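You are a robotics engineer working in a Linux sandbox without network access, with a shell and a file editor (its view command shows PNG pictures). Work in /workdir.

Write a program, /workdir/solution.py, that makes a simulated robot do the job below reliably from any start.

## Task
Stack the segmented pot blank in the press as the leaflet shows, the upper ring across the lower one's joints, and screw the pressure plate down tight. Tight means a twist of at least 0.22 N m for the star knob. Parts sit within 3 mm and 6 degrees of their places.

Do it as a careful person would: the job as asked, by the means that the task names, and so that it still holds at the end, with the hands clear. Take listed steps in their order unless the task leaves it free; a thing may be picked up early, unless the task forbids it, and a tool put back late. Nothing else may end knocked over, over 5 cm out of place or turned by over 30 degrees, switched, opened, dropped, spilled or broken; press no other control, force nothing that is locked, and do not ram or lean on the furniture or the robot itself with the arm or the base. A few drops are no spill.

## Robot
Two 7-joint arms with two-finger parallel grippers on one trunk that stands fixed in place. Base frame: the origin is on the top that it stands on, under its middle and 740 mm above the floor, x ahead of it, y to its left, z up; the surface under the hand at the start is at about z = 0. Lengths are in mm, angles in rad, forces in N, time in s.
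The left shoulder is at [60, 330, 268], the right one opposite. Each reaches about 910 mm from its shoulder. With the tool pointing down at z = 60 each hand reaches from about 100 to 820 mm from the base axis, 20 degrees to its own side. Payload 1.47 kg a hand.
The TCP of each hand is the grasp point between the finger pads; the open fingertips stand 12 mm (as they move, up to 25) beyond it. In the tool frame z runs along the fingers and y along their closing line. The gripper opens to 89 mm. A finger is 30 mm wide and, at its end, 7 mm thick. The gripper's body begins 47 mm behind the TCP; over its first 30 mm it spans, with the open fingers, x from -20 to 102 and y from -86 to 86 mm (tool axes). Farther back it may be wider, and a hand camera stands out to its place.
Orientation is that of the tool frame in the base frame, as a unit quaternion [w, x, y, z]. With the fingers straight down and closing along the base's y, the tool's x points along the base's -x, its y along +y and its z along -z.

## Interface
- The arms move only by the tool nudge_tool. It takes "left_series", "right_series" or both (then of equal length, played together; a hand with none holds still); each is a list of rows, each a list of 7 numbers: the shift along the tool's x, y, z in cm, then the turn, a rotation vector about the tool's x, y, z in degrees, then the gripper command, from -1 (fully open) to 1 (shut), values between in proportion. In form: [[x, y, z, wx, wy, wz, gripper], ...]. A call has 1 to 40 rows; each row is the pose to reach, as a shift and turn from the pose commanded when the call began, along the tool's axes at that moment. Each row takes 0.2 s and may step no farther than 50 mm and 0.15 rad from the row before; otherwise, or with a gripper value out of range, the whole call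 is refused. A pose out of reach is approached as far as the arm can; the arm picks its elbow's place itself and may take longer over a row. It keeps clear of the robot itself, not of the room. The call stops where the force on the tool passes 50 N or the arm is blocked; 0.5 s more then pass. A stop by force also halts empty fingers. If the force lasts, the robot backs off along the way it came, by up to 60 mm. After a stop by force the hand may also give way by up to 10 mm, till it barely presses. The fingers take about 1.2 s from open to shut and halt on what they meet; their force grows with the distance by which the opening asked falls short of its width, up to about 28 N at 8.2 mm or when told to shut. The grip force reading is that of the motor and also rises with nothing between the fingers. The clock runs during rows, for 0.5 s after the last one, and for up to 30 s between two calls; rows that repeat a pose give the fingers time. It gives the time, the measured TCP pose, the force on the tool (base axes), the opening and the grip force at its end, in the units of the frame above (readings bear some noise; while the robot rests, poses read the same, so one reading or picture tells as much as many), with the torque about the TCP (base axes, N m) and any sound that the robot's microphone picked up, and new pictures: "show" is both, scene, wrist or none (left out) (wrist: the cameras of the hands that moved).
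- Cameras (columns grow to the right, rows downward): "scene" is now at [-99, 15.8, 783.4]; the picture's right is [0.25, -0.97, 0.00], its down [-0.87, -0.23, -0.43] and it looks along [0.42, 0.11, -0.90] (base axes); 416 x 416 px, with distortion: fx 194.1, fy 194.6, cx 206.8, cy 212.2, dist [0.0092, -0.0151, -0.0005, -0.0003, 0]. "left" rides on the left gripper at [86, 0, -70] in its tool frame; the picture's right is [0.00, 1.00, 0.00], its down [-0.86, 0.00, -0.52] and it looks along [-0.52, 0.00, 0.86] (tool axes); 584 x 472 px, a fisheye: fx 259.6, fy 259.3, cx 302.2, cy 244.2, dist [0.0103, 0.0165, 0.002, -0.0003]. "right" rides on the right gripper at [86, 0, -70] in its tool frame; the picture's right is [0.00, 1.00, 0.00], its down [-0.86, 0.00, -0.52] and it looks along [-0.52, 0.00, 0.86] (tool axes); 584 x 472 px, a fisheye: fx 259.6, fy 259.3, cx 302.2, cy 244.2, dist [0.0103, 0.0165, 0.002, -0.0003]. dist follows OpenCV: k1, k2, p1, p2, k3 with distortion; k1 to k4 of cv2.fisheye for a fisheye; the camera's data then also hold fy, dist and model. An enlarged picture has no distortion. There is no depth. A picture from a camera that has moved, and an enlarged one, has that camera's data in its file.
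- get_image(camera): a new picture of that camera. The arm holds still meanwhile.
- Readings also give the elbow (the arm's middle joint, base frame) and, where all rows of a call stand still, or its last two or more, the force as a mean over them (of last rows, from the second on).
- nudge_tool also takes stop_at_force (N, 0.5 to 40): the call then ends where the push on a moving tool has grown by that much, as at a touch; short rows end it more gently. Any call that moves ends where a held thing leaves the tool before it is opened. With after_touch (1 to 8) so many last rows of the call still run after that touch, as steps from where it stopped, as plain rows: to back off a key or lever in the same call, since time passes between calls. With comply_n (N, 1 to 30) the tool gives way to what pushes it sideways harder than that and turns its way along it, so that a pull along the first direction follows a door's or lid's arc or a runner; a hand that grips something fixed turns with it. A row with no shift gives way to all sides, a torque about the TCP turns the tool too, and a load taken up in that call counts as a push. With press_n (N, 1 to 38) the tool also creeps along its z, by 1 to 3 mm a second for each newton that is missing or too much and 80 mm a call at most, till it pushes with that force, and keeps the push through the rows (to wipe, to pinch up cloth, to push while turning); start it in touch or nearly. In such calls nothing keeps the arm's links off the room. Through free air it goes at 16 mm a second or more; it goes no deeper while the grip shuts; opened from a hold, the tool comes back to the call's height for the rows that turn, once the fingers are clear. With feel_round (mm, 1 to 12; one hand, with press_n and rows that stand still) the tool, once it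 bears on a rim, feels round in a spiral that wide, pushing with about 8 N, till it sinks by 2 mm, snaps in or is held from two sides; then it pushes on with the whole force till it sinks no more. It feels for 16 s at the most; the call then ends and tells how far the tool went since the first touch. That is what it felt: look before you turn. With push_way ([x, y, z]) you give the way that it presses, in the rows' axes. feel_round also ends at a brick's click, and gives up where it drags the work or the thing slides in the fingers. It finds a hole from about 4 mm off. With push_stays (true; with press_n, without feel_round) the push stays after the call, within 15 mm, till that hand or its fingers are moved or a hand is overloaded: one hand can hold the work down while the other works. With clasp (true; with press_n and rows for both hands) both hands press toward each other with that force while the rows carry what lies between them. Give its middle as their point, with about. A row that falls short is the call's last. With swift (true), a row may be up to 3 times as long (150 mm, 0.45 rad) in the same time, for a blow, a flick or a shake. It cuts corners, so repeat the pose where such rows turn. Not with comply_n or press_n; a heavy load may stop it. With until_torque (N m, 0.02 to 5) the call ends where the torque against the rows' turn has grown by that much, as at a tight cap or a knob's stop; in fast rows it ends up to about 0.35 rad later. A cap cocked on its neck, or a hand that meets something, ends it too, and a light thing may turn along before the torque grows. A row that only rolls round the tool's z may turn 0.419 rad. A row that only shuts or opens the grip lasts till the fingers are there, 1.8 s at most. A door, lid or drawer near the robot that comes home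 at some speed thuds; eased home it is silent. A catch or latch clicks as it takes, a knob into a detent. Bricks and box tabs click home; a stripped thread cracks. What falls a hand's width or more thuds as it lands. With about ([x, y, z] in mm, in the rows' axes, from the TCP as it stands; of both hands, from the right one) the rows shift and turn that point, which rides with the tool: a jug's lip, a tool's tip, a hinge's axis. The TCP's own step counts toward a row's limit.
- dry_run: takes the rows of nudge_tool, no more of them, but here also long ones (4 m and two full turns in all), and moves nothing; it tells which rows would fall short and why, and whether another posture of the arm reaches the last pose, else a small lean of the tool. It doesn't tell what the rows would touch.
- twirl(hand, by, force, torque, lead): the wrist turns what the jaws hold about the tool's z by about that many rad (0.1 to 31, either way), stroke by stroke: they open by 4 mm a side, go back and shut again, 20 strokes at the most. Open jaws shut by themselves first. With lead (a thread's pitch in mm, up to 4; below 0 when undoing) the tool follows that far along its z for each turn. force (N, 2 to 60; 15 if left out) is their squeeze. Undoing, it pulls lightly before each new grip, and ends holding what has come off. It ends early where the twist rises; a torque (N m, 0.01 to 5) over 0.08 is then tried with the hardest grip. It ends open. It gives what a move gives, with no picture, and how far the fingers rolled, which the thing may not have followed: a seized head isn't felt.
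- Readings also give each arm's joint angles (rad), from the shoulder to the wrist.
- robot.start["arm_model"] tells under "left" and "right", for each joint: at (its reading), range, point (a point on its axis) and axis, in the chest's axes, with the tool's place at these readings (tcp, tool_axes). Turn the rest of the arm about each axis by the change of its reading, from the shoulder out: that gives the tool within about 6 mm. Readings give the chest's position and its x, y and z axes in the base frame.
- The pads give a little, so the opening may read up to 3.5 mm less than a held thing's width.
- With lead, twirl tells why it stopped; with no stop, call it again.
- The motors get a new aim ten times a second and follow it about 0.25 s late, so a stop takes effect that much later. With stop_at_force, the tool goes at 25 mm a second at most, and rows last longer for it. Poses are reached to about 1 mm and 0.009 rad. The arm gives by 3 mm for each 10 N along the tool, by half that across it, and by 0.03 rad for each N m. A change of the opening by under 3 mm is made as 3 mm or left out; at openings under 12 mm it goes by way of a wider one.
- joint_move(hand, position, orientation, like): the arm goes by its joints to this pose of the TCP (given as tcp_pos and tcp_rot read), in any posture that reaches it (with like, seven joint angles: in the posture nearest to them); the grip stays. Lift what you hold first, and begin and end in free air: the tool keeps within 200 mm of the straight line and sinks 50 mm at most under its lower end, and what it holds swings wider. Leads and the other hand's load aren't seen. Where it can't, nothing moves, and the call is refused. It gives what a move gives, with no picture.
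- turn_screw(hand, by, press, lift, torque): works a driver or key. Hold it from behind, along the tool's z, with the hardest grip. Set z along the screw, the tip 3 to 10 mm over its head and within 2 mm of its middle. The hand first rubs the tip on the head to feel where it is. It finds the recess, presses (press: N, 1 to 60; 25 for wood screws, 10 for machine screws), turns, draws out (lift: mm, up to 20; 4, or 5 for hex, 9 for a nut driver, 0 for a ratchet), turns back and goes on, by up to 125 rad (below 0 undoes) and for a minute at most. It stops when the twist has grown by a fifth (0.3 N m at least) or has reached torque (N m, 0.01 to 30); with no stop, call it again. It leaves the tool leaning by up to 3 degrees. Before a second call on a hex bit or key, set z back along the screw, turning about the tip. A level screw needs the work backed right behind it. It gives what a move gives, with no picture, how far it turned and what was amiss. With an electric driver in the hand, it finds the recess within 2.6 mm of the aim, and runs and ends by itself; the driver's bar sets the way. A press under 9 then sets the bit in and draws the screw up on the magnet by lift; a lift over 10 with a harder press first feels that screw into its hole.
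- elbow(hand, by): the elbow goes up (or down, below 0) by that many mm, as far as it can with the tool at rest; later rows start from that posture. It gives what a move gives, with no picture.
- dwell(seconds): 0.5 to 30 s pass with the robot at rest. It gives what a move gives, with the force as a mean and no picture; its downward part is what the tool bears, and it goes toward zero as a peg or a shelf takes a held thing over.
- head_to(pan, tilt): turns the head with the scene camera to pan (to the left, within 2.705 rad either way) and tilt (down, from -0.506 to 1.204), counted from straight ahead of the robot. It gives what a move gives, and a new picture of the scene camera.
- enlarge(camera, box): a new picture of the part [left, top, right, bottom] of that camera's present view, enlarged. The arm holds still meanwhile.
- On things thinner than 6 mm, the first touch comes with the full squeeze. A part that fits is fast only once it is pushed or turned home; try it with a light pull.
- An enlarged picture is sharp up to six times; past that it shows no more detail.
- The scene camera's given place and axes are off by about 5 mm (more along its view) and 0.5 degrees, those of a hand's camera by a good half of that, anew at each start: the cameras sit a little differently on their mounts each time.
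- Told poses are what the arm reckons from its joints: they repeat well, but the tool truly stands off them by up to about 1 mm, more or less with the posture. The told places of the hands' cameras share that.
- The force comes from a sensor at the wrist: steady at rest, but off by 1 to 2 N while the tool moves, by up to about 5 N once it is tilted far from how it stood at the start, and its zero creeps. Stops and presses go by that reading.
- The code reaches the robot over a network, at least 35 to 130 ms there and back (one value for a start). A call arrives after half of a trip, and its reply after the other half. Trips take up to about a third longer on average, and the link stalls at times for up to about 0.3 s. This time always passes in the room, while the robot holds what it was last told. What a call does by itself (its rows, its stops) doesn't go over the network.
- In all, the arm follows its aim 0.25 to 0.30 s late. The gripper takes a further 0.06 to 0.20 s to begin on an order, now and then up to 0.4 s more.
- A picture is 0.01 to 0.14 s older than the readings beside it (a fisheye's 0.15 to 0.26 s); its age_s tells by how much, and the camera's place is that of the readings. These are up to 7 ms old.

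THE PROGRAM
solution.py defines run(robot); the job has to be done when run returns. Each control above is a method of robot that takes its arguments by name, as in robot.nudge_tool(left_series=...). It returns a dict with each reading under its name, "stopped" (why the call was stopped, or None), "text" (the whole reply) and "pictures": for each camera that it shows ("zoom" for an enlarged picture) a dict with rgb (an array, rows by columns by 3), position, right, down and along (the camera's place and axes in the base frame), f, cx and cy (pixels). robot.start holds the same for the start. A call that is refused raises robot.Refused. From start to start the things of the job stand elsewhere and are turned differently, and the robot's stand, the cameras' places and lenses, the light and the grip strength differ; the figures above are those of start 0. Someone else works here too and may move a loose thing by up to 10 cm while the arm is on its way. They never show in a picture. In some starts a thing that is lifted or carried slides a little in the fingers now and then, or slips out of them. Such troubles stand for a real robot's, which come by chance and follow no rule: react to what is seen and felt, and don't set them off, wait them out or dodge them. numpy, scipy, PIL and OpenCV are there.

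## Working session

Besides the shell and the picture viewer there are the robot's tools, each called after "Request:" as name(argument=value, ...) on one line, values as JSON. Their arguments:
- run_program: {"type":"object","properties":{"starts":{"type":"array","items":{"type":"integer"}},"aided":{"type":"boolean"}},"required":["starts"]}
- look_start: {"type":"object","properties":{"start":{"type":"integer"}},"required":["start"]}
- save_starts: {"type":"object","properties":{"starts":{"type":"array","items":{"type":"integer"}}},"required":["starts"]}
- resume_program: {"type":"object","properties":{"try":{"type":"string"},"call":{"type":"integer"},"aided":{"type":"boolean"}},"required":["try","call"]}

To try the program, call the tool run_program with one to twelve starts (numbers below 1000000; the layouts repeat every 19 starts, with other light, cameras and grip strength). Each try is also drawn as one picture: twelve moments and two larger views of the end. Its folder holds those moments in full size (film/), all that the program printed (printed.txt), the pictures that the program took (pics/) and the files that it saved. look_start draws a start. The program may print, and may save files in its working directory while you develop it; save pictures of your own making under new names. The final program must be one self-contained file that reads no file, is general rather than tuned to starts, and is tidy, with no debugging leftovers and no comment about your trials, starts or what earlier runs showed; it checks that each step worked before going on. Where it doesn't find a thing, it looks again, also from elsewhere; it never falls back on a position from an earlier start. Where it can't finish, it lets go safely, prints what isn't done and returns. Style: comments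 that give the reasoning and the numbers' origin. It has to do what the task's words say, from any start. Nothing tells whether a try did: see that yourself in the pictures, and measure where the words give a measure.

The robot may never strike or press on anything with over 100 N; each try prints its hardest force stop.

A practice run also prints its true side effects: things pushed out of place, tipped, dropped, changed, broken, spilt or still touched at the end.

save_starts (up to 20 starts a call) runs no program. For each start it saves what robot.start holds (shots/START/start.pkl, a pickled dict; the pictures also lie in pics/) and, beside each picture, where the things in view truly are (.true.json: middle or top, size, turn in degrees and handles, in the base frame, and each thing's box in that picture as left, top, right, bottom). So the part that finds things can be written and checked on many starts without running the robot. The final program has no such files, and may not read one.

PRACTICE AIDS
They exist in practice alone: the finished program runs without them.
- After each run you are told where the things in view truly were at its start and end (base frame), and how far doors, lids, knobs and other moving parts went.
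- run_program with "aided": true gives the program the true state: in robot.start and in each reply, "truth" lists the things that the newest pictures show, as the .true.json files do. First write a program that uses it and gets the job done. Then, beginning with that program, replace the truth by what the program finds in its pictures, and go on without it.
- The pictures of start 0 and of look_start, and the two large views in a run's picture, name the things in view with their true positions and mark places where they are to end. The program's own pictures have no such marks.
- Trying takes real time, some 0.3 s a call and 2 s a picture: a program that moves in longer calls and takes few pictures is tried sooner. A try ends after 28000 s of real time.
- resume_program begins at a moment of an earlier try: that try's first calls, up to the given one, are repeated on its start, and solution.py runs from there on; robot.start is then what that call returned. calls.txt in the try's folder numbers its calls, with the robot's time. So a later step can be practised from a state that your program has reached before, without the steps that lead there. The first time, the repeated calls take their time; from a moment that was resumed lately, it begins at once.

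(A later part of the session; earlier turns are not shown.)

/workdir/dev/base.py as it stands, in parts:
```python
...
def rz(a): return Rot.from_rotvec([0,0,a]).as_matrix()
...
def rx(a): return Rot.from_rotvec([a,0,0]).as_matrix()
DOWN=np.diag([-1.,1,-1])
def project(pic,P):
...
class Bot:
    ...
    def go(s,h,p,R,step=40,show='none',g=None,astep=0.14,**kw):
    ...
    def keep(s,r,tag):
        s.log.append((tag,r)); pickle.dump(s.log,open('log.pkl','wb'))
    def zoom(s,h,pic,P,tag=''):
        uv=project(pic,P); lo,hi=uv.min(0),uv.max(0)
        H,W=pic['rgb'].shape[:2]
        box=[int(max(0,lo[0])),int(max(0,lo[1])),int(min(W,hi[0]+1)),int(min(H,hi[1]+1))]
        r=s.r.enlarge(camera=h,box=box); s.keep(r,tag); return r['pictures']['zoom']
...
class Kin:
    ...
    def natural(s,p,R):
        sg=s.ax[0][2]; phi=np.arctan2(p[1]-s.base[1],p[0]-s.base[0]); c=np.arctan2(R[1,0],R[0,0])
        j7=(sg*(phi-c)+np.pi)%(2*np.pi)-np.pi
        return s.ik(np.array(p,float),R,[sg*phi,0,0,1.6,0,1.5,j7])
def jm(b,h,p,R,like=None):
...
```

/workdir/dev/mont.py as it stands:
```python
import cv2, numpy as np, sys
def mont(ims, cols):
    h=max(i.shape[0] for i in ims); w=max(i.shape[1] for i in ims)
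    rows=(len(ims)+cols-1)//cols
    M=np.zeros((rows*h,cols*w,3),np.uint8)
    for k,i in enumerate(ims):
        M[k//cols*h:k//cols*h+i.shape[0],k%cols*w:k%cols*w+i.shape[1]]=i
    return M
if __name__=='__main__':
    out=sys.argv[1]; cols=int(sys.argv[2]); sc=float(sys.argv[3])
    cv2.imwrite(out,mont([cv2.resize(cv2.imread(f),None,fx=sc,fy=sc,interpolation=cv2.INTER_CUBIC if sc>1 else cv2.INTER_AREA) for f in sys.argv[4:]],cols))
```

```bash
cd /workdir; head -24 runs/004_start0/printed.txt | cut -c1-200; grep -c refused runs/004_start0/printed.txt; python3 - <<'E'
import cv2,glob,sys,pickle
sys.path.insert(0,'dev')
from mont import mont
L=pickle.load(open('runs/004_start0/log.pkl','rb'))
Z=[(t,r['pictures']['zoom']) for t,r in L if t!='full']
print([(t,z['f']) for t,z in Z])
cv2.imwrite('dev/m.png',cv2.resize(mont([z['rgb'][...,::-1] for t,z in [Z[k] for k in (0,2,6,7,10,12,16,18,21,22,26,27)]],4),None,fx=.75,fy=.75,interpolation=cv2.INTER_AREA))
E
```

```text
go right [ 330 -450  380] err [-1.3  0.5  0.4] [ 0.    -0.002  0.002] None [1.014, -1.058, -0.684, 2.077, -0.628, 1.929, -2.761]
jm left [350. 200. 190.] dt 1.4 err [-0.3  0.  -0.2] [ 0.002 -0.002  0.004] None [0.438, -0.487, -0.014, 2.615, -0.01, 1.012, -2.765] [ 0.42 -0.48  0.    2.61  0.    1.02 -2.78]
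go left [350. 200. 190.] err [ 0.9  0.2 -0.2] [ 0.002 -0.002 -0.006] None [0.44, -0.483, -0.017, 2.611, -0.012, 1.012, -2.775]
jm left [350. 200. 190.] dt 2.0 err [ 0.1 -0.1 -0.1] [-0.001  0.002 -0.001] None [0.422, -0.483, -0.002, 2.611, 0.0, 1.014, -1.78] [ 0.42 -0.49  0.    2.61  0.    1.02 -1.78]
go left [350. 200. 190.] err [ 0.1 -0.1 -0.2] [-0.001  0.002 -0.002] None [0.424, -0.483, -0.002, 2.611, 0.0, 1.014, -1.782]
jm left [350. 200. 190.] dt 2.0 err [ 0.2  0.1 -0.3] [-0.003 -0.001 -0.003] None [0.419, -0.485, 0.0, 2.613, 0.003, 1.012, -0.784] [ 0.42 -0.49  0.    2.61  0.    1.02 -0.78]
go left [350. 200. 190.] err [ 0.2  0.  -0.3] [-0.003 -0.001 -0.001] None [0.419, -0.485, 0.002, 2.613, 0.003, 1.012, -0.784]
jm left [350. 200. 190.] dt 2.0 err [ 0.1 -0.1 -0.2] [-0.002  0.004  0.002] None [0.403, -0.482, 0.016, 2.609, 0.01, 1.018, 0.215] [ 0.42 -0.49  0.    2.61  0.    1.02  0.22]
go left [350. 200. 190.] err [ 0.  -0.2 -0.3] [ 0.001 -0.006  0.002] None [0.403, -0.489, 0.021, 2.615, 0.007, 1.011, 0.218]
jm left [350. 200. 190.] dt 2.0 err [-0.2 -0.2 -0.4] [ 0.003 -0.003  0.001] None [0.436, -0.485, -0.01, 2.613, -0.01, 1.014, 1.234] [ 0.42 -0.48  0.    2.61  0.    1.02  1.22]
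go left [350. 200. 190.] err [-0.1  0.4  0.5] [-0.006  0.004 -0.001] None [0.438, -0.485, -0.021, 2.609, -0.002, 1.018, 1.22]
jm left [350. 200. 190.] dt 2.1 err [-0.1  0.5  0.2] [-0.006  0.002  0.005] None [0.403, -0.485, 0.014, 2.611, 0.014, 1.016, 2.211] [ 0.42 -0.48  0.    2.61  0.    1.02  2.22]
go left [350. 200. 190.] err [ 0.2 -0.7  0.4] [ 0.006 -0.005 -0.005] None [0.403, -0.485, 0.023, 2.611, 0.005, 1.014, 2.215]
jm left [350. 200. 135.] dt 1.6 err [-0.4  0.1 -0.3] [ 0.004 -0.002 -0.002] None [0.398, -0.384, 0.026, 2.709, 0.009, 0.819, 1.614] [ 0.42 -0.38  0.    2.71  0.    0.82  1.62]
go left [350. 200. 135.] err [-0.3  0.2  0.1] [0.002 0.001 0.003] None [0.398, -0.384, 0.023, 2.707, 0.012, 0.82, 1.614]
jm left [350. 200. 135.] dt 2.7 err [-0.2  0.2 -0.2] [ 0.001  0.004 -0.003] None [0.422, -0.382, -0.002, 2.705, 0.0, 0.822, 0.017] [ 0.42 -0.39  0.    2.71  0.    0.82  0.02]
go left [350. 200. 135.] err [ 0.1 -0.1 -0.1] [ 0.001 -0.004 -0.001] None [0.421, -0.386, 0.002, 2.71, -0.005, 0.813, 0.026]
jm left [350. 200. 135.] dt 2.7 err [ 0.3  0.3 -0.4] [-0.001 -0.003 -0.006] None [0.443, -0.386, -0.024, 2.71, -0.012, 0.812, -1.574] [ 0.42 -0.39  0.    2.71  0.    0.82 -1.58]
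go left [350. 200. 135.] err [-0.6  0.   0.7] [-0.003  0.005  0.004] None [0.443, -0.386, -0.024, 2.705, -0.005, 0.824, -1.571]
jm left [350. 200. 135.] dt 2.3 err [ 0.  -0.1  0.3] [ 0.002  0.002 -0.002] None [0.438, -0.382, -0.017, 2.704, -0.009, 0.824, -2.873] [ 0.42 -0.38  0.    2.71  0.    0.82 -2.88]
go left [350. 200. 135.] err [ 0.1  0.2 -0.8] [0.002 0.002 0.   ] None [0.438, -0.379, -0.017, 2.705, -0.009, 0.82, -2.871]
jm left [433.   30.4 125. ] dt 1.6 err [-0.2 -1.   0. ] [-0.    -0.002  0.   ] None [0.66, 0.164, 0.019, 2.159, -0.005, 0.819, -2.517] [ 0.68  0.16  0.    2.16 -0.    0.82 -2.52]
go left [433.   30.4 125. ] err [-0.2  0.6  0. ] [ 0.002 -0.     0.   ] None [0.658, 0.161, 0.017, 2.161, -0.005, 0.82, -2.519]
jm left [430.4  37.8 125. ] dt 1.8 err [ 0.  -0.6  0.2] [0.    0.    0.001] None [0.696, 0.143, -0.028, 2.183, 0.005, 0.815, -1.733] [ 0.67  0.14  0.    2.19 -0.    0.81 -1.73]
0
[('press', 616.6), ('press', 458.0), ('press', 512.3), ('press', 579.9), ('press', 445.0), ('press', 567.4), ('press', 503.2), ('press', 498.2), ('press', 493.3), ('press', 591.6), ('seg', 1104.2), ('seg', 838.5), ('seg', 1116.4), ('seg', 911.2), ('seg', 857.5), ('seg', 1113.3), ('seg', 832.7), ('seg', 1125.8), ('seg', 903.0), ('seg', 855.7), ('knob', 1734.8), ('knob', 1275.5), ('knob', 1739.8), ('knob', 1383.4), ('knob', 1311.4), ('plate', 591.0), ('plate', 436.0), ('plate', 591.8), ('plate', 483.0), ('plate', 447.0)]
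```

View /workdir/dev/m.png

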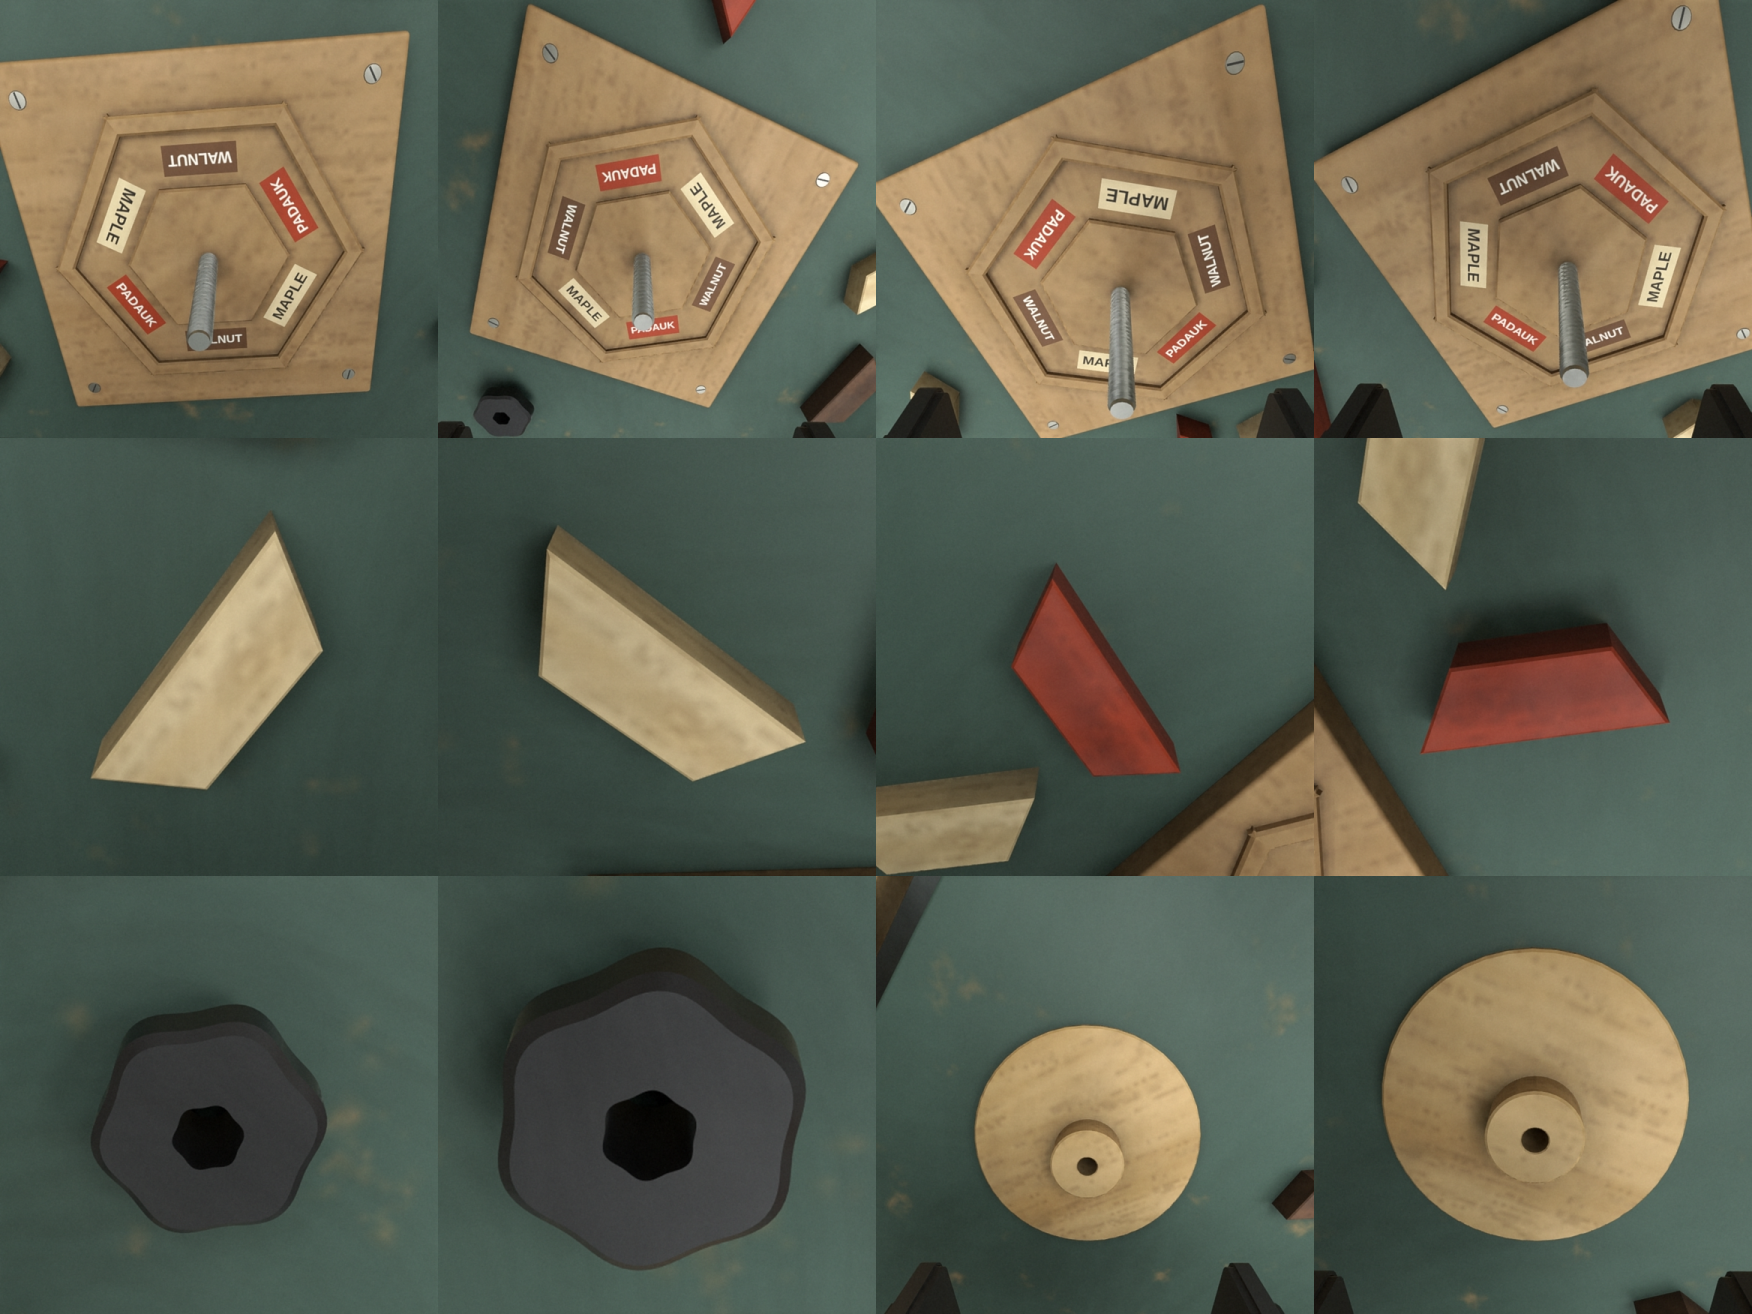

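```bash
cd /workdir; cat > dev/fitlib.py <<'E'
import sys; sys.path.insert(0,'/workdir/dev')
from base import *
from scipy.optimize import least_squares
from mont import mont
np.set_printoptions(precision=3,suppress=True,linewidth=170)
def corrected(pic,m):
    C=np.c_[pic['right'],pic['down'],pic['along']]
    u,_,vt=np.linalg.svd(C); C=u@vt
    C2=C@Rot.from_rotvec(m[3:6]).as_matrix()
    return dict(pic,position=pic['position']+C@m[:3],right=C2[:,0],down=C2[:,1],along=C2[:,2])
def line(a,b,n,trim=0.12):
    a,b=np.array(a,float),np.array(b,float); t=np.linspace(trim,1-trim,n)[:,None]
    return np.c_[a+(b-a)*t,np.tile((b-a)/np.linalg.norm(b-a),(n,1))]
def poly(V,n,trim=.12): return np.vstack([line(V[i],V[(i+1)%len(V)],n,trim) for i in range(len(V))])
def circle(c,r,z,n):
    a=np.arange(n)*2*np.pi/n
    return np.c_[c[0]+r*np.cos(a),c[1]+r*np.sin(a),np.full(n,z),-np.sin(a),np.cos(a),np.zeros(n)]
def hexa(ap,z): return [[ap/np.cos(np.pi/6)*np.cos(a),ap/np.cos(np.pi/6)*np.sin(a),z] for a in np.radians(np.arange(6)*60+30)]
def place(E,R,t): return np.c_[E[:,:3]@R.T+t,E[:,3:]@R.T]
def measure(pic,E,rng):
    if 'img' not in pic: pic['img']=cv2.GaussianBlur(np.sqrt(pic['rgb'].astype(np.float32)),(0,0),0.8)
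    p=project(pic,E[:,:3]); t=project(pic,E[:,:3]+0.1*E[:,3:])-p; t/=np.linalg.norm(t,axis=1)[:,None]; n=np.c_[-t[:,1],t[:,0]]
    s=np.arange(-rng-1,rng+1.01,0.5)
    prof=0
    for k in (-2,0,2):
        xy=(p[:,None]+n[:,None]*s[None,:,None]+k*t[:,None]).astype(np.float32)
        prof=prof+cv2.remap(pic['img'],xy[...,0],xy[...,1],cv2.INTER_LINEAR,borderMode=cv2.BORDER_REPLICATE)/3
    g=np.linalg.norm(prof[:,2:]-prof[:,:-2],axis=2); s=s[1:-1]
    i=np.clip((g*np.exp(-.5*(s/rng/1.2)**2)).argmax(1),1,len(s)-2); r=np.arange(len(p))
    a,b,c=g[r,i-1],g[r,i],g[r,i+1]; d=s[i]+0.5*np.clip(0.5*(a-c)/(a-2*b+c-1e-9),-1,1)
    H,W=pic['rgb'].shape[:2]
    ok=(b>0.25)&(p[:,0]>4)&(p[:,1]>4)&(p[:,0]<W-5)&(p[:,1]<H-5)
    return p+n*d[:,None],n,ok
def fit(pics,model,x0,free,rngs,mount=None):
    # x0: dict; model(x,pic)->edges
    x=dict(x0)
    def cam(x,p): return corrected(p,np.array([x['m%d'%i] for i in range(6)]))
    for p in pics: p['img']=cv2.GaussianBlur(np.sqrt(p['rgb'].astype(np.float32)),(0,0),0.8)
    for rng in rngs:
        M=[measure(cam(x,p),model(x,p),rng) for p in pics]
        def res(v):
            y=dict(x,**dict(zip(free,v)))
            return np.concatenate([(((project(cam(y,p),model(y,p)[:,:3])-q)*n).sum(1))[ok] for p,(q,n,ok) in zip(pics,M)]+[[y['m%d'%i]/(3 if i<3 else .005) for i in range(6)]])
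        r=least_squares(res,[x[k] for k in free],loss='cauchy',f_scale=max(.5,rng/4),x_scale='jac',max_nfev=15)
        x.update(zip(free,r.x)); print(rng,np.median(np.abs(r.fun)).round(2),len(r.fun))
    print({k:round(float(v),4 if abs(v)<.1 else 2) for k,v in x.items()})
    ims=[]
    for p in pics:
        im=cv2.resize(p['rgb'][...,::-1],None,fx=1.5,fy=1.5,interpolation=cv2.INTER_CUBIC)
        for u,v in project(cam(x,p),model(x,p)[:,:3]): cv2.circle(im,(int((u+.5)*1.5),int((v+.5)*1.5)),1,(255,255,0),-1)
        ims.append(im)
    return x,ims
E
cat > dev/meas1.py <<'E'
from fitlib import *
L=pickle.load(open('runs/004_start0/log.pkl','rb'))
Z=[r['pictures']['zoom'] for t,r in L if t=='press']
def rect(pic,z,c,half,s=3):
    g=np.arange(-half,half,1/s); X,Y=np.meshgrid(g,g)
    uv=project(pic,np.c_[c[0]-Y.ravel(),c[1]-X.ravel(),np.full(X.size,z)]).astype(np.float32)
    return cv2.remap(pic['rgb'],uv[:,0].reshape(X.shape),uv[:,1].reshape(X.shape),cv2.INTER_LINEAR)[...,::-1]
cv2.imwrite('dev/m.png',mont([rect(Z[k],15,(350,200),120) for k in (0,3)],2))
E
python3 dev/meas1.py
```

```text
(no output)
```

View /workdir/dev/m.png

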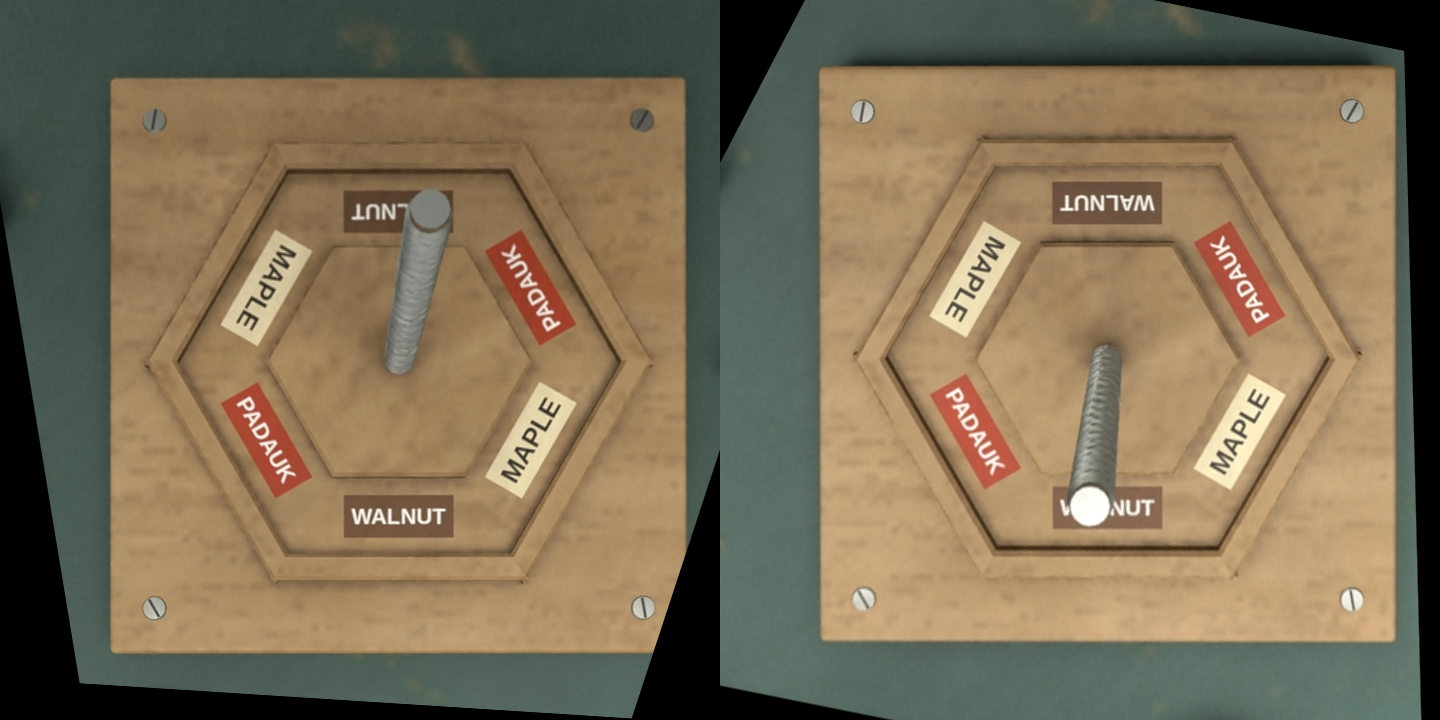

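```bash
cd /workdir; cat > dev/meas1.py <<'E'
from fitlib import *
L=pickle.load(open('runs/004_start0/log.pkl','rb'))
Z=[r['pictures']['zoom'] for t,r in L if t=='press']
def labels(x,pic):
    E=[]
    for k in range(6):
        r,w,l=x['lr'],x['lw']/2,x['ll']/2
        E.append(place(poly([[r-w,-l,x['z']],[r+w,-l,x['z']],[r+w,l,x['z']],[r-w,l,x['z']]],6),rz(k*np.pi/3),np.zeros(3)))
    h=x['h']; E.append(poly([[-h,-h,x['zb']],[h,-h,x['zb']],[h,h,x['zb']],[-h,h,x['zb']]],12))
    return place(np.vstack(E),rz(x['a']),np.array([x['x'],x['y'],0]))
x=dict(x=349.7,y=189.,a=0,z=15,zb=15,lr=50.7,lw=14,ll=36,h=95.5,**{'m%d'%i:0. for i in range(6)})
ms=['m%d'%i for i in range(6)]
x,ims=fit(Z,labels,x,['x','y','a']+ms,[10,8,5])
x,ims=fit(Z,labels,x,list(x),[4,3,2,2])
# rod top by triangulating
def rod(x,pic): return circle([x['rx'],x['ry']],x['rr'],x['rz'],24)
def ray(p,u,v): return p['along']+p['right']*(u-p['cx'])/p['f']+p['down']*(v-p['cy'])/p['f']
m=np.array([x[k] for k in ms])
A=np.zeros((3,3));B=np.zeros(3)
for k,(u,v) in {0:(199,341),2:(643-438,323),6:(1122-876,409),7:(1574-1314,377)}.items():
    p=corrected(Z[k],m); d=ray(p,u/.75,v/.75); d/=np.linalg.norm(d); Q=np.eye(3)-np.outer(d,d); A+=Q;B+=Q@p['position']
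t=np.linalg.solve(A,B); print(t)
x.update(rx=t[0],ry=t[1],rz=t[2],rr=4.3)
x,ims2=fit(Z,rod,x,['rx','ry','rz','rr'],[4,3,2,2])
x.update(fa=64.5,fz=20.,oa=72.,ba=37.5,bz=17.)
def fence(x,pic): return place(np.vstack([poly(hexa(x['fa'],x['fz']),10),poly(hexa(x['oa'],x['fz']),10),poly(hexa(x['ba'],x['bz']),10)]),rz(x['a']),np.array([x['x'],x['y'],0]))
x,ims3=fit(Z,fence,x,['fa','fz','oa','ba','bz'],[4,3,2,2])
pickle.dump(x,open('dev/x0.pkl','wb'))
cv2.imwrite('dev/m.png',mont([ims3[7],ims3[6]],2))
E
python3 dev/meas1.py
```

```text
10 0.66 1885
8 0.49 1890
5 0.41 1882
{'x': 350.32, 'y': 189.31, 'a': 0.0037, 'z': 15.0, 'zb': 15.0, 'lr': 50.7, 'lw': 14.0, 'll': 36.0, 'h': 95.5, 'm0': 2.05, 'm1': -1.78, 'm2': 1.86, 'm3': -0.009, 'm4': 0.0001, 'm5': -0.0025}
4 0.2 1878
3 0.19 1871
2 0.19 1868
2 0.18 1866
{'x': 350.31, 'y': 189.44, 'a': 0.0022, 'z': 21.1, 'zb': 19.88, 'lr': 49.89, 'lw': 13.92, 'll': 35.87, 'h': 94.61, 'm0': 1.99, 'm1': 1.87, 'm2': -0.11, 'm3': -0.0044, 'm4': 0.0, 'm5': -0.0014}
[350.23  189.76  110.684]
4 0.48 246
3 0.39 246
2 0.35 246
2 0.35 246
{'x': 350.31, 'y': 189.44, 'a': 0.0022, 'z': 21.1, 'zb': 19.88, 'lr': 49.89, 'lw': 13.92, 'll': 35.87, 'h': 94.61, 'm0': 1.99, 'm1': 1.87, 'm2': -0.11, 'm3': -0.0044, 'm4': 0.0, 'm5': -0.0014, 'rx': 350.28, 'ry': 189.62, 'rz': 111.22, 'rr': 3.97}
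4 0.83 1656
3 0.76 1752
2 0.69 1740
2 0.69 1739
{'x': 350.31, 'y': 189.44, 'a': 0.0022, 'z': 21.1, 'zb': 19.88, 'lr': 49.89, 'lw': 13.92, 'll': 35.87, 'h': 94.61, 'm0': 1.99, 'm1': 1.87, 'm2': -0.11, 'm3': -0.0044, 'm4': 0.0, 'm5': -0.0014, 'rx': 350.28, 'ry': 189.62, 'rz': 111.22, 'rr': 3.97, 'fa': 63.17, 'fz': 22.45, 'oa': 70.69, 'ba': 37.05, 'bz': 22.72}
```

View /workdir/dev/m.png

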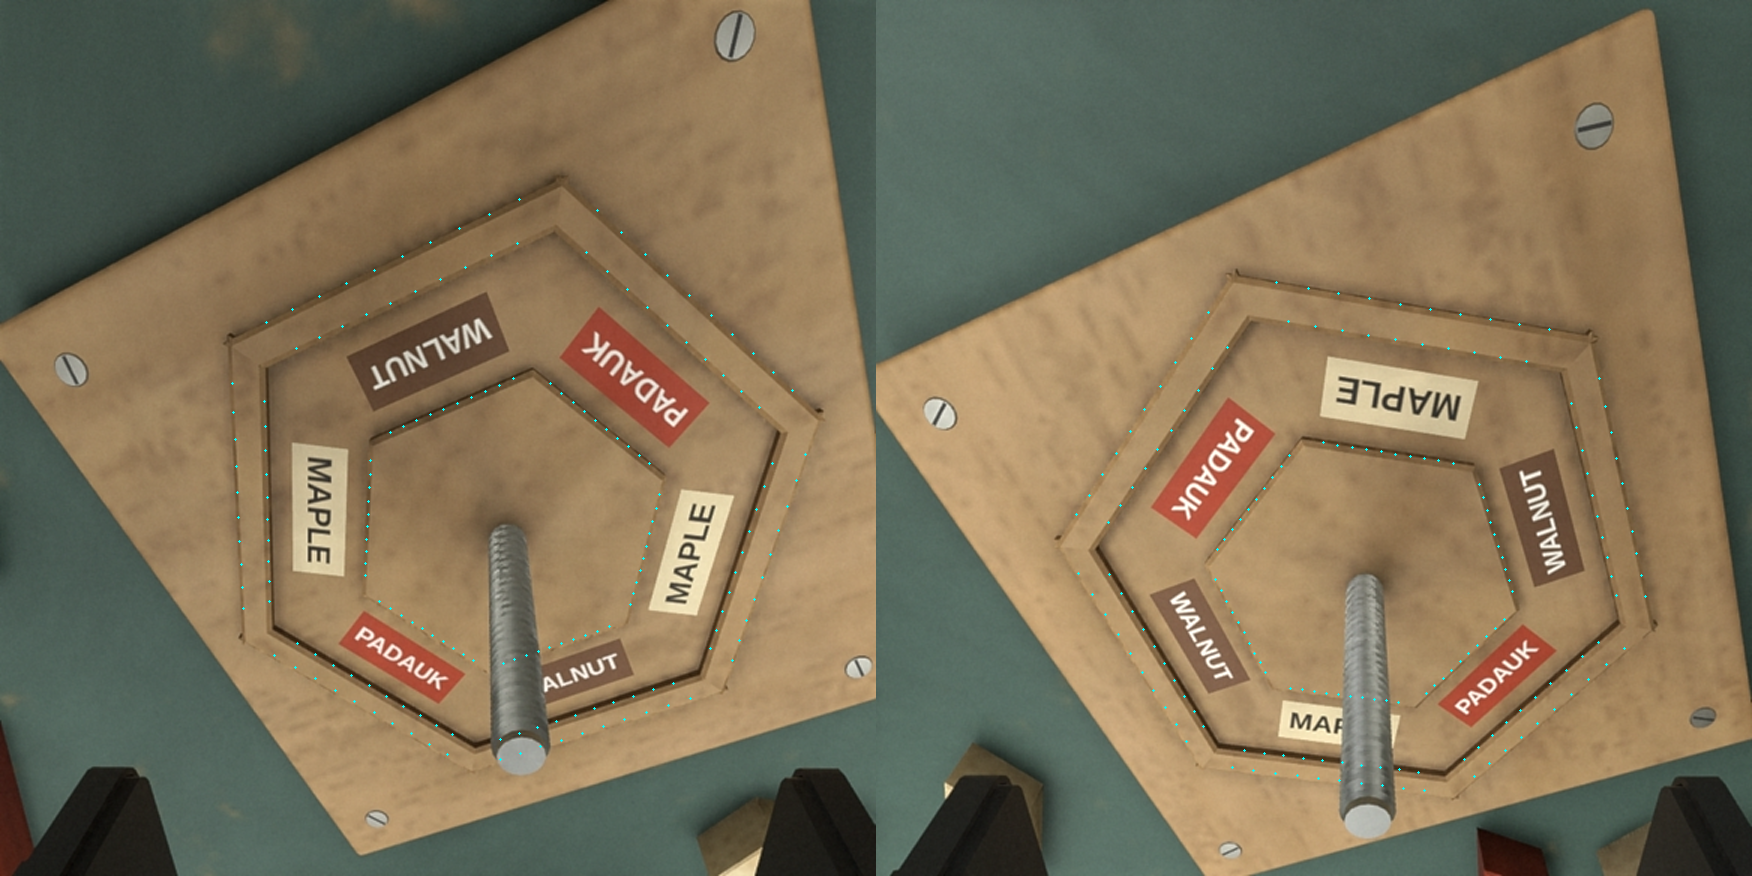

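```bash
cd /workdir; cat > dev/meas2.py <<'E'
from fitlib import *
L=pickle.load(open('runs/004_start0/log.pkl','rb'))
x0=pickle.load(open('dev/x0.pkl','rb')); M={k:v for k,v in x0.items() if k[0]=='m'}
Z=[r['pictures']['zoom'] for t,r in L if t=='seg']
def seg(x,pic):
    l,w=x['l']/2,x['w']/2; s=l-2*w*np.tan(x['mit'])
    V=np.array([[-l,-w],[l,-w],[s,w],[-s,w]])*[1,x['sg']]
    R=rz(x['a']); t=np.array([x['x'],x['y'],0]); cam=R.T@(pic['position']-t); E=[]
    for i in range(4):
        a,b=V[i],V[(i+1)%4]; n=np.array([b[1]-a[1],a[0]-b[0]])*x['sg']
        z=x['z0'] if (V[i]*0+x['cam'][id(pic['rgb'])][:2]-a)@n>0 else x['z1']
        E.append(line([*a,z],[*b,z],12))
    return place(np.vstack(E),R,t)
out=[]
for P,(X,Y,A) in ((Z[:5],(423,31,-40)),(Z[5:],(352,35,-105))):
  for sg in (1,-1):
    cam={id(p['rgb']):rz(np.radians(A)).T@(p['position']-[X,Y,0]) for p in P}
    x=dict(M,x=X,y=Y,a=np.radians(A),l=71,w=24,mit=np.pi/6,z0=1,z1=22,sg=sg)
    f=lambda x,p:seg(dict(x,cam=cam),p)
    x,ims=fit(P,f,x,['x','y','a'],[10,6])
    x,ims=fit(P,f,x,['x','y','a','l','w','mit','z0','z1'],[5,3,2])
    print(np.degrees(x['a']))
Z=[r['pictures']['zoom'] for t,r in L if t=='plate']
def plate(x,p): c=[x['x'],x['y']]; return np.vstack([circle(c,x['r'],x['z'],60),circle(c,x['hr'],x['hz'],30),circle(c,x['br'],x['hz'],20)])
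x=dict(M,x=311,y=-281,r=64.5,z=11,hr=18,hz=32,br=5.5)
x,ims=fit(Z,plate,x,list(x)[6:],[8,5,3,2]); out+=[ims[1]]
Z=[r['pictures']['zoom'] for t,r in L if t=='knob']
def lobes(x,r,e,z,n):
    a=np.arange(n)*2*np.pi/n; f=lambda a:np.c_[x['x']+(r+e*np.cos(6*(a-x['a'])))*np.cos(a),x['y']+(r+e*np.cos(6*(a-x['a'])))*np.sin(a),np.full(n,z)]
    P=f(a); T=f(a+1e-3)-P; return np.c_[P,T/np.linalg.norm(T,axis=1)[:,None]]
def knob(x,p): return np.vstack([lobes(x,x['r'],x['e'],x['z'],72),lobes(x,x['hr'],x['he'],x['z'],36)])
x=dict(M,x=408,y=349,a=np.radians(141),r=19.5,e=1,z=24,hr=6,he=.3)
x,ims=fit(Z,knob,x,list(x)[6:],[14,8,5,3,2]); out+=[ims[1]]; print(np.degrees(x['a']))
cv2.imwrite('dev/m.png',mont(out,2))
E
python3 dev/meas2.py | sed "s/'m0.*'m5': [-0-9.]*,//"
```

```text
10 2.92 246
6 2.85 246
{ 'x': 423.69, 'y': 31.7, 'a': -0.69, 'l': 71.0, 'w': 24.0, 'mit': 0.52, 'z0': 1.0, 'z1': 22.0, 'sg': 1.0}
5 0.56 210
3 0.31 246
2 0.3 246
{ 'x': 423.64, 'y': 30.63, 'a': -0.69, 'l': 71.17, 'w': 24.11, 'mit': 0.52, 'z0': 4.42, 'z1': 24.35, 'sg': 1.0}
-39.614169477170286
10 2.83 147
6 2.08 136
{ 'x': 424.07, 'y': 31.22, 'a': -0.69, 'l': 71.0, 'w': 24.0, 'mit': 0.52, 'z0': 1.0, 'z1': 22.0, 'sg': -1.0}
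5 0.46 114
3 0.23 135
2 0.19 133
{ 'x': 423.7, 'y': 30.58, 'a': -0.69, 'l': 67.32, 'w': 23.99, 'mit': 0.43, 'z0': 4.17, 'z1': 24.5, 'sg': -1.0}
-39.601021378545184
10 2.98 246
6 3.68 246
{ 'x': 352.29, 'y': 35.19, 'a': -1.83, 'l': 71.0, 'w': 24.0, 'mit': 0.52, 'z0': 1.0, 'z1': 22.0, 'sg': 1.0}
5 0.53 242
3 0.32 246
2 0.28 246
{ 'x': 352.36, 'y': 34.74, 'a': -1.83, 'l': 70.65, 'w': 23.71, 'mit': 0.52, 'z0': 3.7, 'z1': 24.8, 'sg': 1.0}
-104.8400480914261
10 3.63 148
6 3.2 139
{ 'x': 352.13, 'y': 34.67, 'a': -1.83, 'l': 71.0, 'w': 24.0, 'mit': 0.52, 'z0': 1.0, 'z1': 22.0, 'sg': -1.0}
5 0.6 135
3 0.37 134
2 0.3 134
{ 'x': 352.25, 'y': 34.32, 'a': -1.83, 'l': 67.68, 'w': 23.73, 'mit': 0.44, 'z0': 3.98, 'z1': 24.81, 'sg': -1.0}
-104.82643894180424
8 0.46 550
5 0.43 550
3 0.42 549
2 0.38 548
{ 'x': 311.01, 'y': -281.93, 'r': 65.84, 'z': 13.81, 'hr': 19.86, 'hz': 33.85, 'br': 5.38}
14 0.47 489
8 0.49 538
5 0.37 538
3 0.26 538
2 0.23 530
{ 'x': 408.04, 'y': 348.9, 'a': 2.46, 'r': 19.88, 'e': 1.03, 'z': 27.41, 'hr': 6.53, 'he': 0.33}
141.22461524622395
```

View /workdir/dev/m.png

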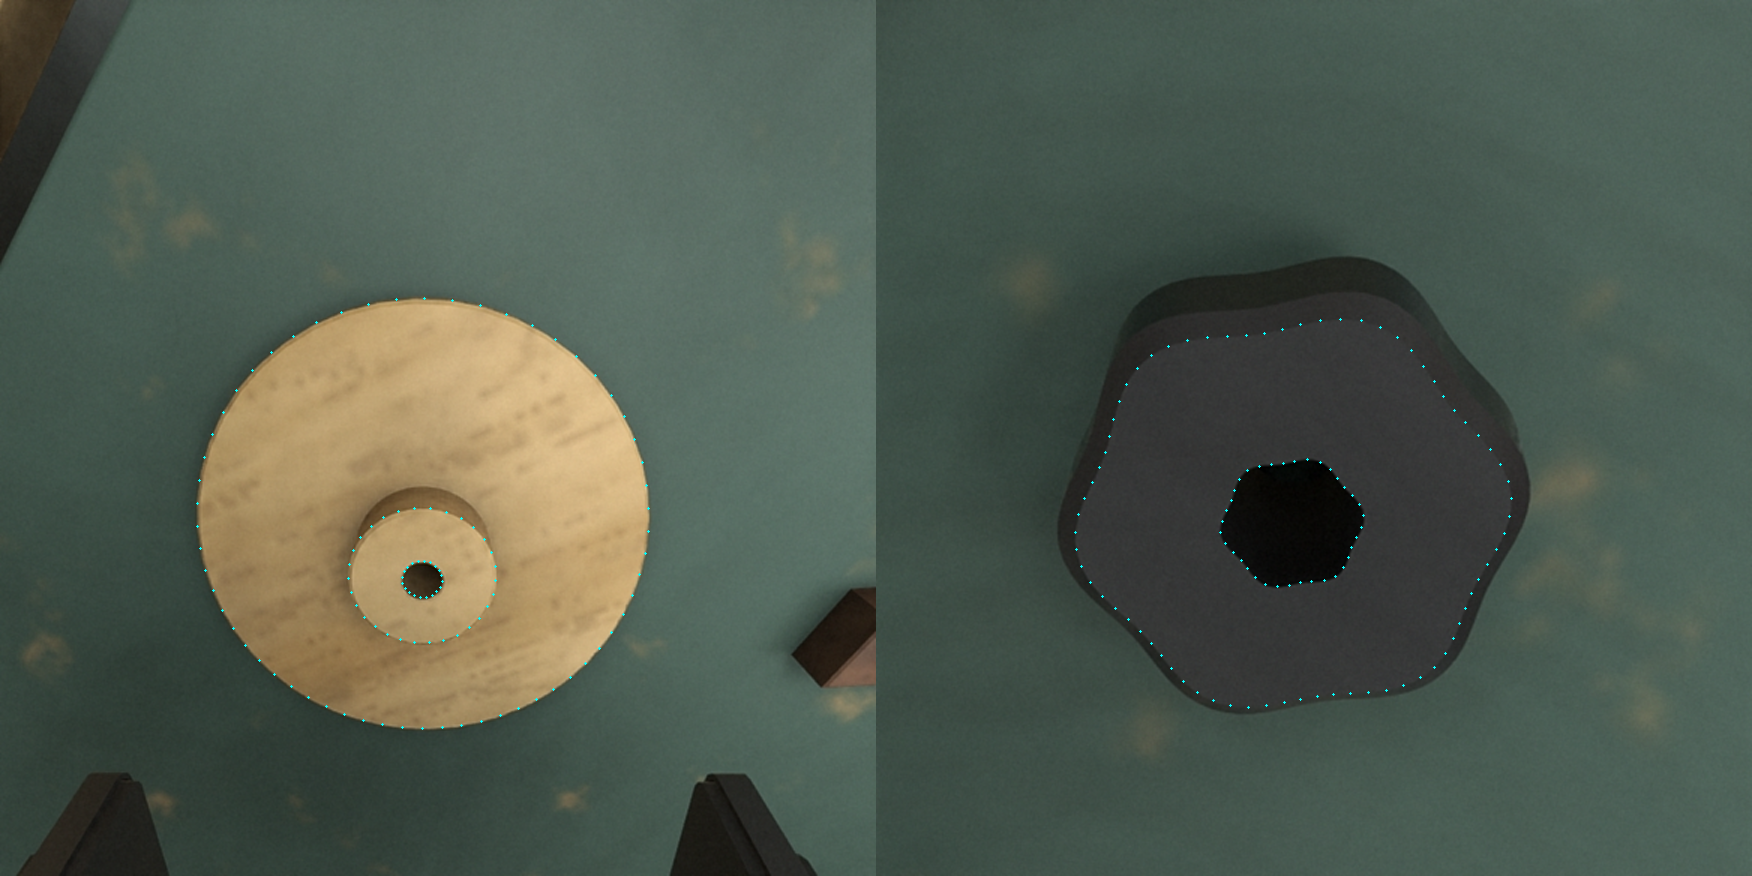

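```bash
cd /workdir; cat dev/base.py > solution.py; cat >> solution.py <<'E'
def run(robot):
    b=Bot(robot); h='left'; K=Kin(robot.start,h)
    c=np.array([350.3,189.5,0])
    # side view of the left gripper
    R=rz(-np.pi/2)@DOWN; p=np.array([330,60,180.])
    b.go('right',[330,-450,330],DOWN)
    jm(b,h,p,R,K.natural(p,R)); b.go(h,p,R,g=1-2*24/88.8); robot.dwell(seconds=1)
    KR=Kin(robot.start,'right'); R2=rx(1.05)@rz(np.pi/2)@DOWN; p2=np.array([330,-150,260.])
    jm(b,'right',p2,R2,KR.natural(p2,R2)); r=robot.get_image(camera='right'); b.keep(r,'full'); print(r['text'])
    b.zoom('right',r['pictures']['right'],[p+[x,0,z] for x in (-70,70) for z in (-30,120)],'side')
    b.go('right',[330,-450,330],DOWN)
    R=rz(0.)@DOWN
    R=rz(np.pi)@DOWN
    for w in (24,31):
        p=c+[0,75,160]
        jm(b,h,p,R,K.natural(p,R)); b.go(h,p,R,g=1-2*w/88.8); robot.dwell(seconds=1)
        for s in (20,30,40,45,50,55,60,70,80,86):
            p=c+[0,75,108-s+25]
            b.go(h,p,R); r=b.go(h,p-[0,52,0],R,step=2,stop_at_force=2.5)
            print('TOUCH w',r['left_gripper_width'],'s',s,'y_out',round(r['left_tcp_pos'][1]-c[1]-5,1),r['left_ft_force'],r['left_wrist_torque'],r['stopped'])
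            b.go(h,p,R)
        b.go(h,c+[0,75,160],R)
    for sg in (1,-1):
      for dy in (45,):
        b.go(h,c+[0,dy,160],R)
        for s in (60,80):
            p=c+[-sg*45,dy,108-s+25]
            if sg==1 and s>60: continue
            b.go(h,[p[0],p[1],160],R);b.go(h,p,R,stop_at_force=4); r=b.go(h,p+[sg*40,0,0],R,step=2,stop_at_force=2.5)
            print('TOUCH x',sg,dy,'s',s,'x_out',round(abs(r['left_tcp_pos'][0]-c[0])-5,1),r['left_ft_force'],r['left_wrist_torque'],r['stopped'])
            b.go(h,p,R);b.go(h,[p[0],p[1],160],R)
E
```

```text
(no output)
```

Request:
run_program(starts=[0])

```text
start 0: the program ran to its end; ended at 184 s after 93 calls; force stops 0; side effects: none; picture: runs/005_start0/film.png
truly, at the start (base frame, mm): walnut segment middle [159.0, 233.0, 11.0], turned 84.0 degrees; walnut segment middle [456.0, -66.0, 11.0], turned 136.0 degrees; maple segment middle [190.0, 137.0, 11.0], turned -125.0 degrees; maple segment middle [236.0, -57.0, 11.0], turned -82.0 degrees; padauk segment middle [352.0, 35.0, 11.0], turned -105.0 degrees; padauk segment middle [115.0, 431.0, 11.0], turned 113.0 degrees; walnut segment middle [222.0, -144.0, 11.0], turned 136.0 degrees; walnut segment middle [104.0, 146.0, 11.0], turned 39.0 degrees; maple segment middle [217.0, 633.0, 11.0], turned -6.0 degrees; maple segment middle [423.0, 31.0, 11.0], turned -40.0 degrees; padauk segment middle [321.0, 406.0, 11.0], turned -30.0 degrees; padauk segment middle [368.0, 481.0, 11.0], turned -141.0 degrees; pressure plate middle [311.0, -281.0, 16.0], turned -23.0 degrees; star knob middle [408.0, 349.0, 12.0], turned 141.0 degrees; leaflet middle [631.0, 221.0, 133.0], turned -90.0 degrees
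truly, at the end (base frame, mm): walnut segment middle [159.0, 233.0, 11.0], turned 84.0 degrees; walnut segment middle [456.0, -66.0, 11.0], turned 136.0 degrees; maple segment middle [190.0, 137.0, 11.0], turned -125.0 degrees; maple segment middle [236.0, -57.0, 11.0], turned -82.0 degrees; padauk segment middle [352.0, 35.0, 11.0], turned -105.0 degrees; padauk segment middle [115.0, 431.0, 11.0], turned 113.0 degrees; walnut segment middle [222.0, -144.0, 11.0], turned 136.0 degrees; walnut segment middle [104.0, 146.0, 11.0], turned 39.0 degrees; maple segment middle [217.0, 633.0, 11.0], turned -6.0 degrees; maple segment middle [423.0, 31.0, 11.0], turned -40.0 degrees; padauk segment middle [321.0, 406.0, 11.0], turned -30.0 degrees; padauk segment middle [368.0, 481.0, 11.0], turned -141.0 degrees; pressure plate middle [311.0, -281.0, 16.0], turned -23.0 degrees; star knob middle [408.0, 349.0, 12.0], turned 141.0 degrees; leaflet middle [631.0, 221.0, 133.0], turned -90.0 degrees
much as was asked; the commanded pose now lies on the row's line, as far along as the tool got
go left [305.3 234.5  73. ] err [-0.5  0.4 -0.1] [0.006 0.004 0.008] None [0.246, -0.422, 0.154, 2.951, 0.101, 0.616, 0.309]
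go left [305.3 234.5 160. ] err [-0.2 -0.8  0.4] [ 0.004 -0.    -0.002] None [0.25, -0.677, 0.127, 2.822, 0.091, 0.997, 0.298]
go left [350.3 234.5 160. ] err [0.6 0.4 0.4] [-0.002 -0.002 -0.002] None [0.211, -0.489, 0.101, 2.704, 0.065, 0.923, 0.26]
go left [395.3 234.5 160. ] err [-0.1 -0.3 -0.8] [-0.002 -0.002 -0.002] None [0.185, -0.321, 0.089, 2.576, 0.04, 0.883, 0.243]
go left [395.3 234.5  73. ] err [-0.3 -0.2 -0.1] [-0.002 -0.002 -0.002] None [0.18, -0.11, 0.101, 2.676, 0.026, 0.572, 0.255]
go left [355.3 234.5  73. ] err [ 9.1 -0.3  1.4] [ 0.004 -0.     0.008] stopped in row 18 (left hand): the force on the tool changed by as much as was asked; the commanded pose now lies on the row's line, as far along as the tool got [0.195, -0.208, 0.119, 2.77, 0.038, 0.579, 0.288]
TOUCH x -1 45 s 60 x_out 9.1 [0.4, -0.4, 0.2] [0.02, 0.01, 0.02] stopped in row 18 (left hand): the force on the tool changed by as much as was asked; the commanded pose now lies on the row's line, as far along as the tool got
go left [395.3 234.5  73. ] err [ 0.7  0.5 -1.3] [0.002 0.008 0.   ] None [0.176, -0.096, 0.101, 2.663, 0.019, 0.583, 0.262]
go left [395.3 234.5 160. ] err [-0.9  0.2  0.2] [-0.004 -0.002  0.   ] None [0.182, -0.325, 0.093, 2.576, 0.044, 0.887, 0.243]
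go left [395.3 234.5 160. ] err [0.4 0.3 0.1] [-0.004  0.     0.   ] None [0.18, -0.321, 0.093, 2.573, 0.042, 0.888, 0.241]
go left [395.3 234.5  53. ] err [ 0.  -0.1  0. ] [0.006 0.002 0.   ] None [0.171, -0.04, 0.11, 2.681, 0.002, 0.504, 0.279]
go left [355.3 234.5  53. ] err [18.7  0.2  0.6] [0.004 0.002 0.   ] stopped in row 13 (left hand): the force on the tool changed by as much as was asked; the commanded pose now lies on the row's line, as far along as the tool got [0.182, -0.105, 0.119, 2.751, 0.019, 0.499, 0.284]
TOUCH x -1 45 s 80 x_out 18.7 [0.4, -0.3, 0.6] [0.02, 0.02, 0.01] stopped in row 13 (left hand): the force on the tool changed by as much as was asked; the commanded pose now lies on the row's line, as far along as the tool got
go left [395.3 234.5  53. ] err [ 0.3  0.1 -0.5] [-0.006  0.    -0.006] None [0.171, -0.04, 0.106, 2.683, 0.017, 0.497, 0.255]
go left [395.3 234.5 160. ] err [-1.2  0.  -0.2] [ 0.004 -0.004  0.   ] None [0.176, -0.326, 0.103, 2.578, 0.037, 0.887, 0.251]
```

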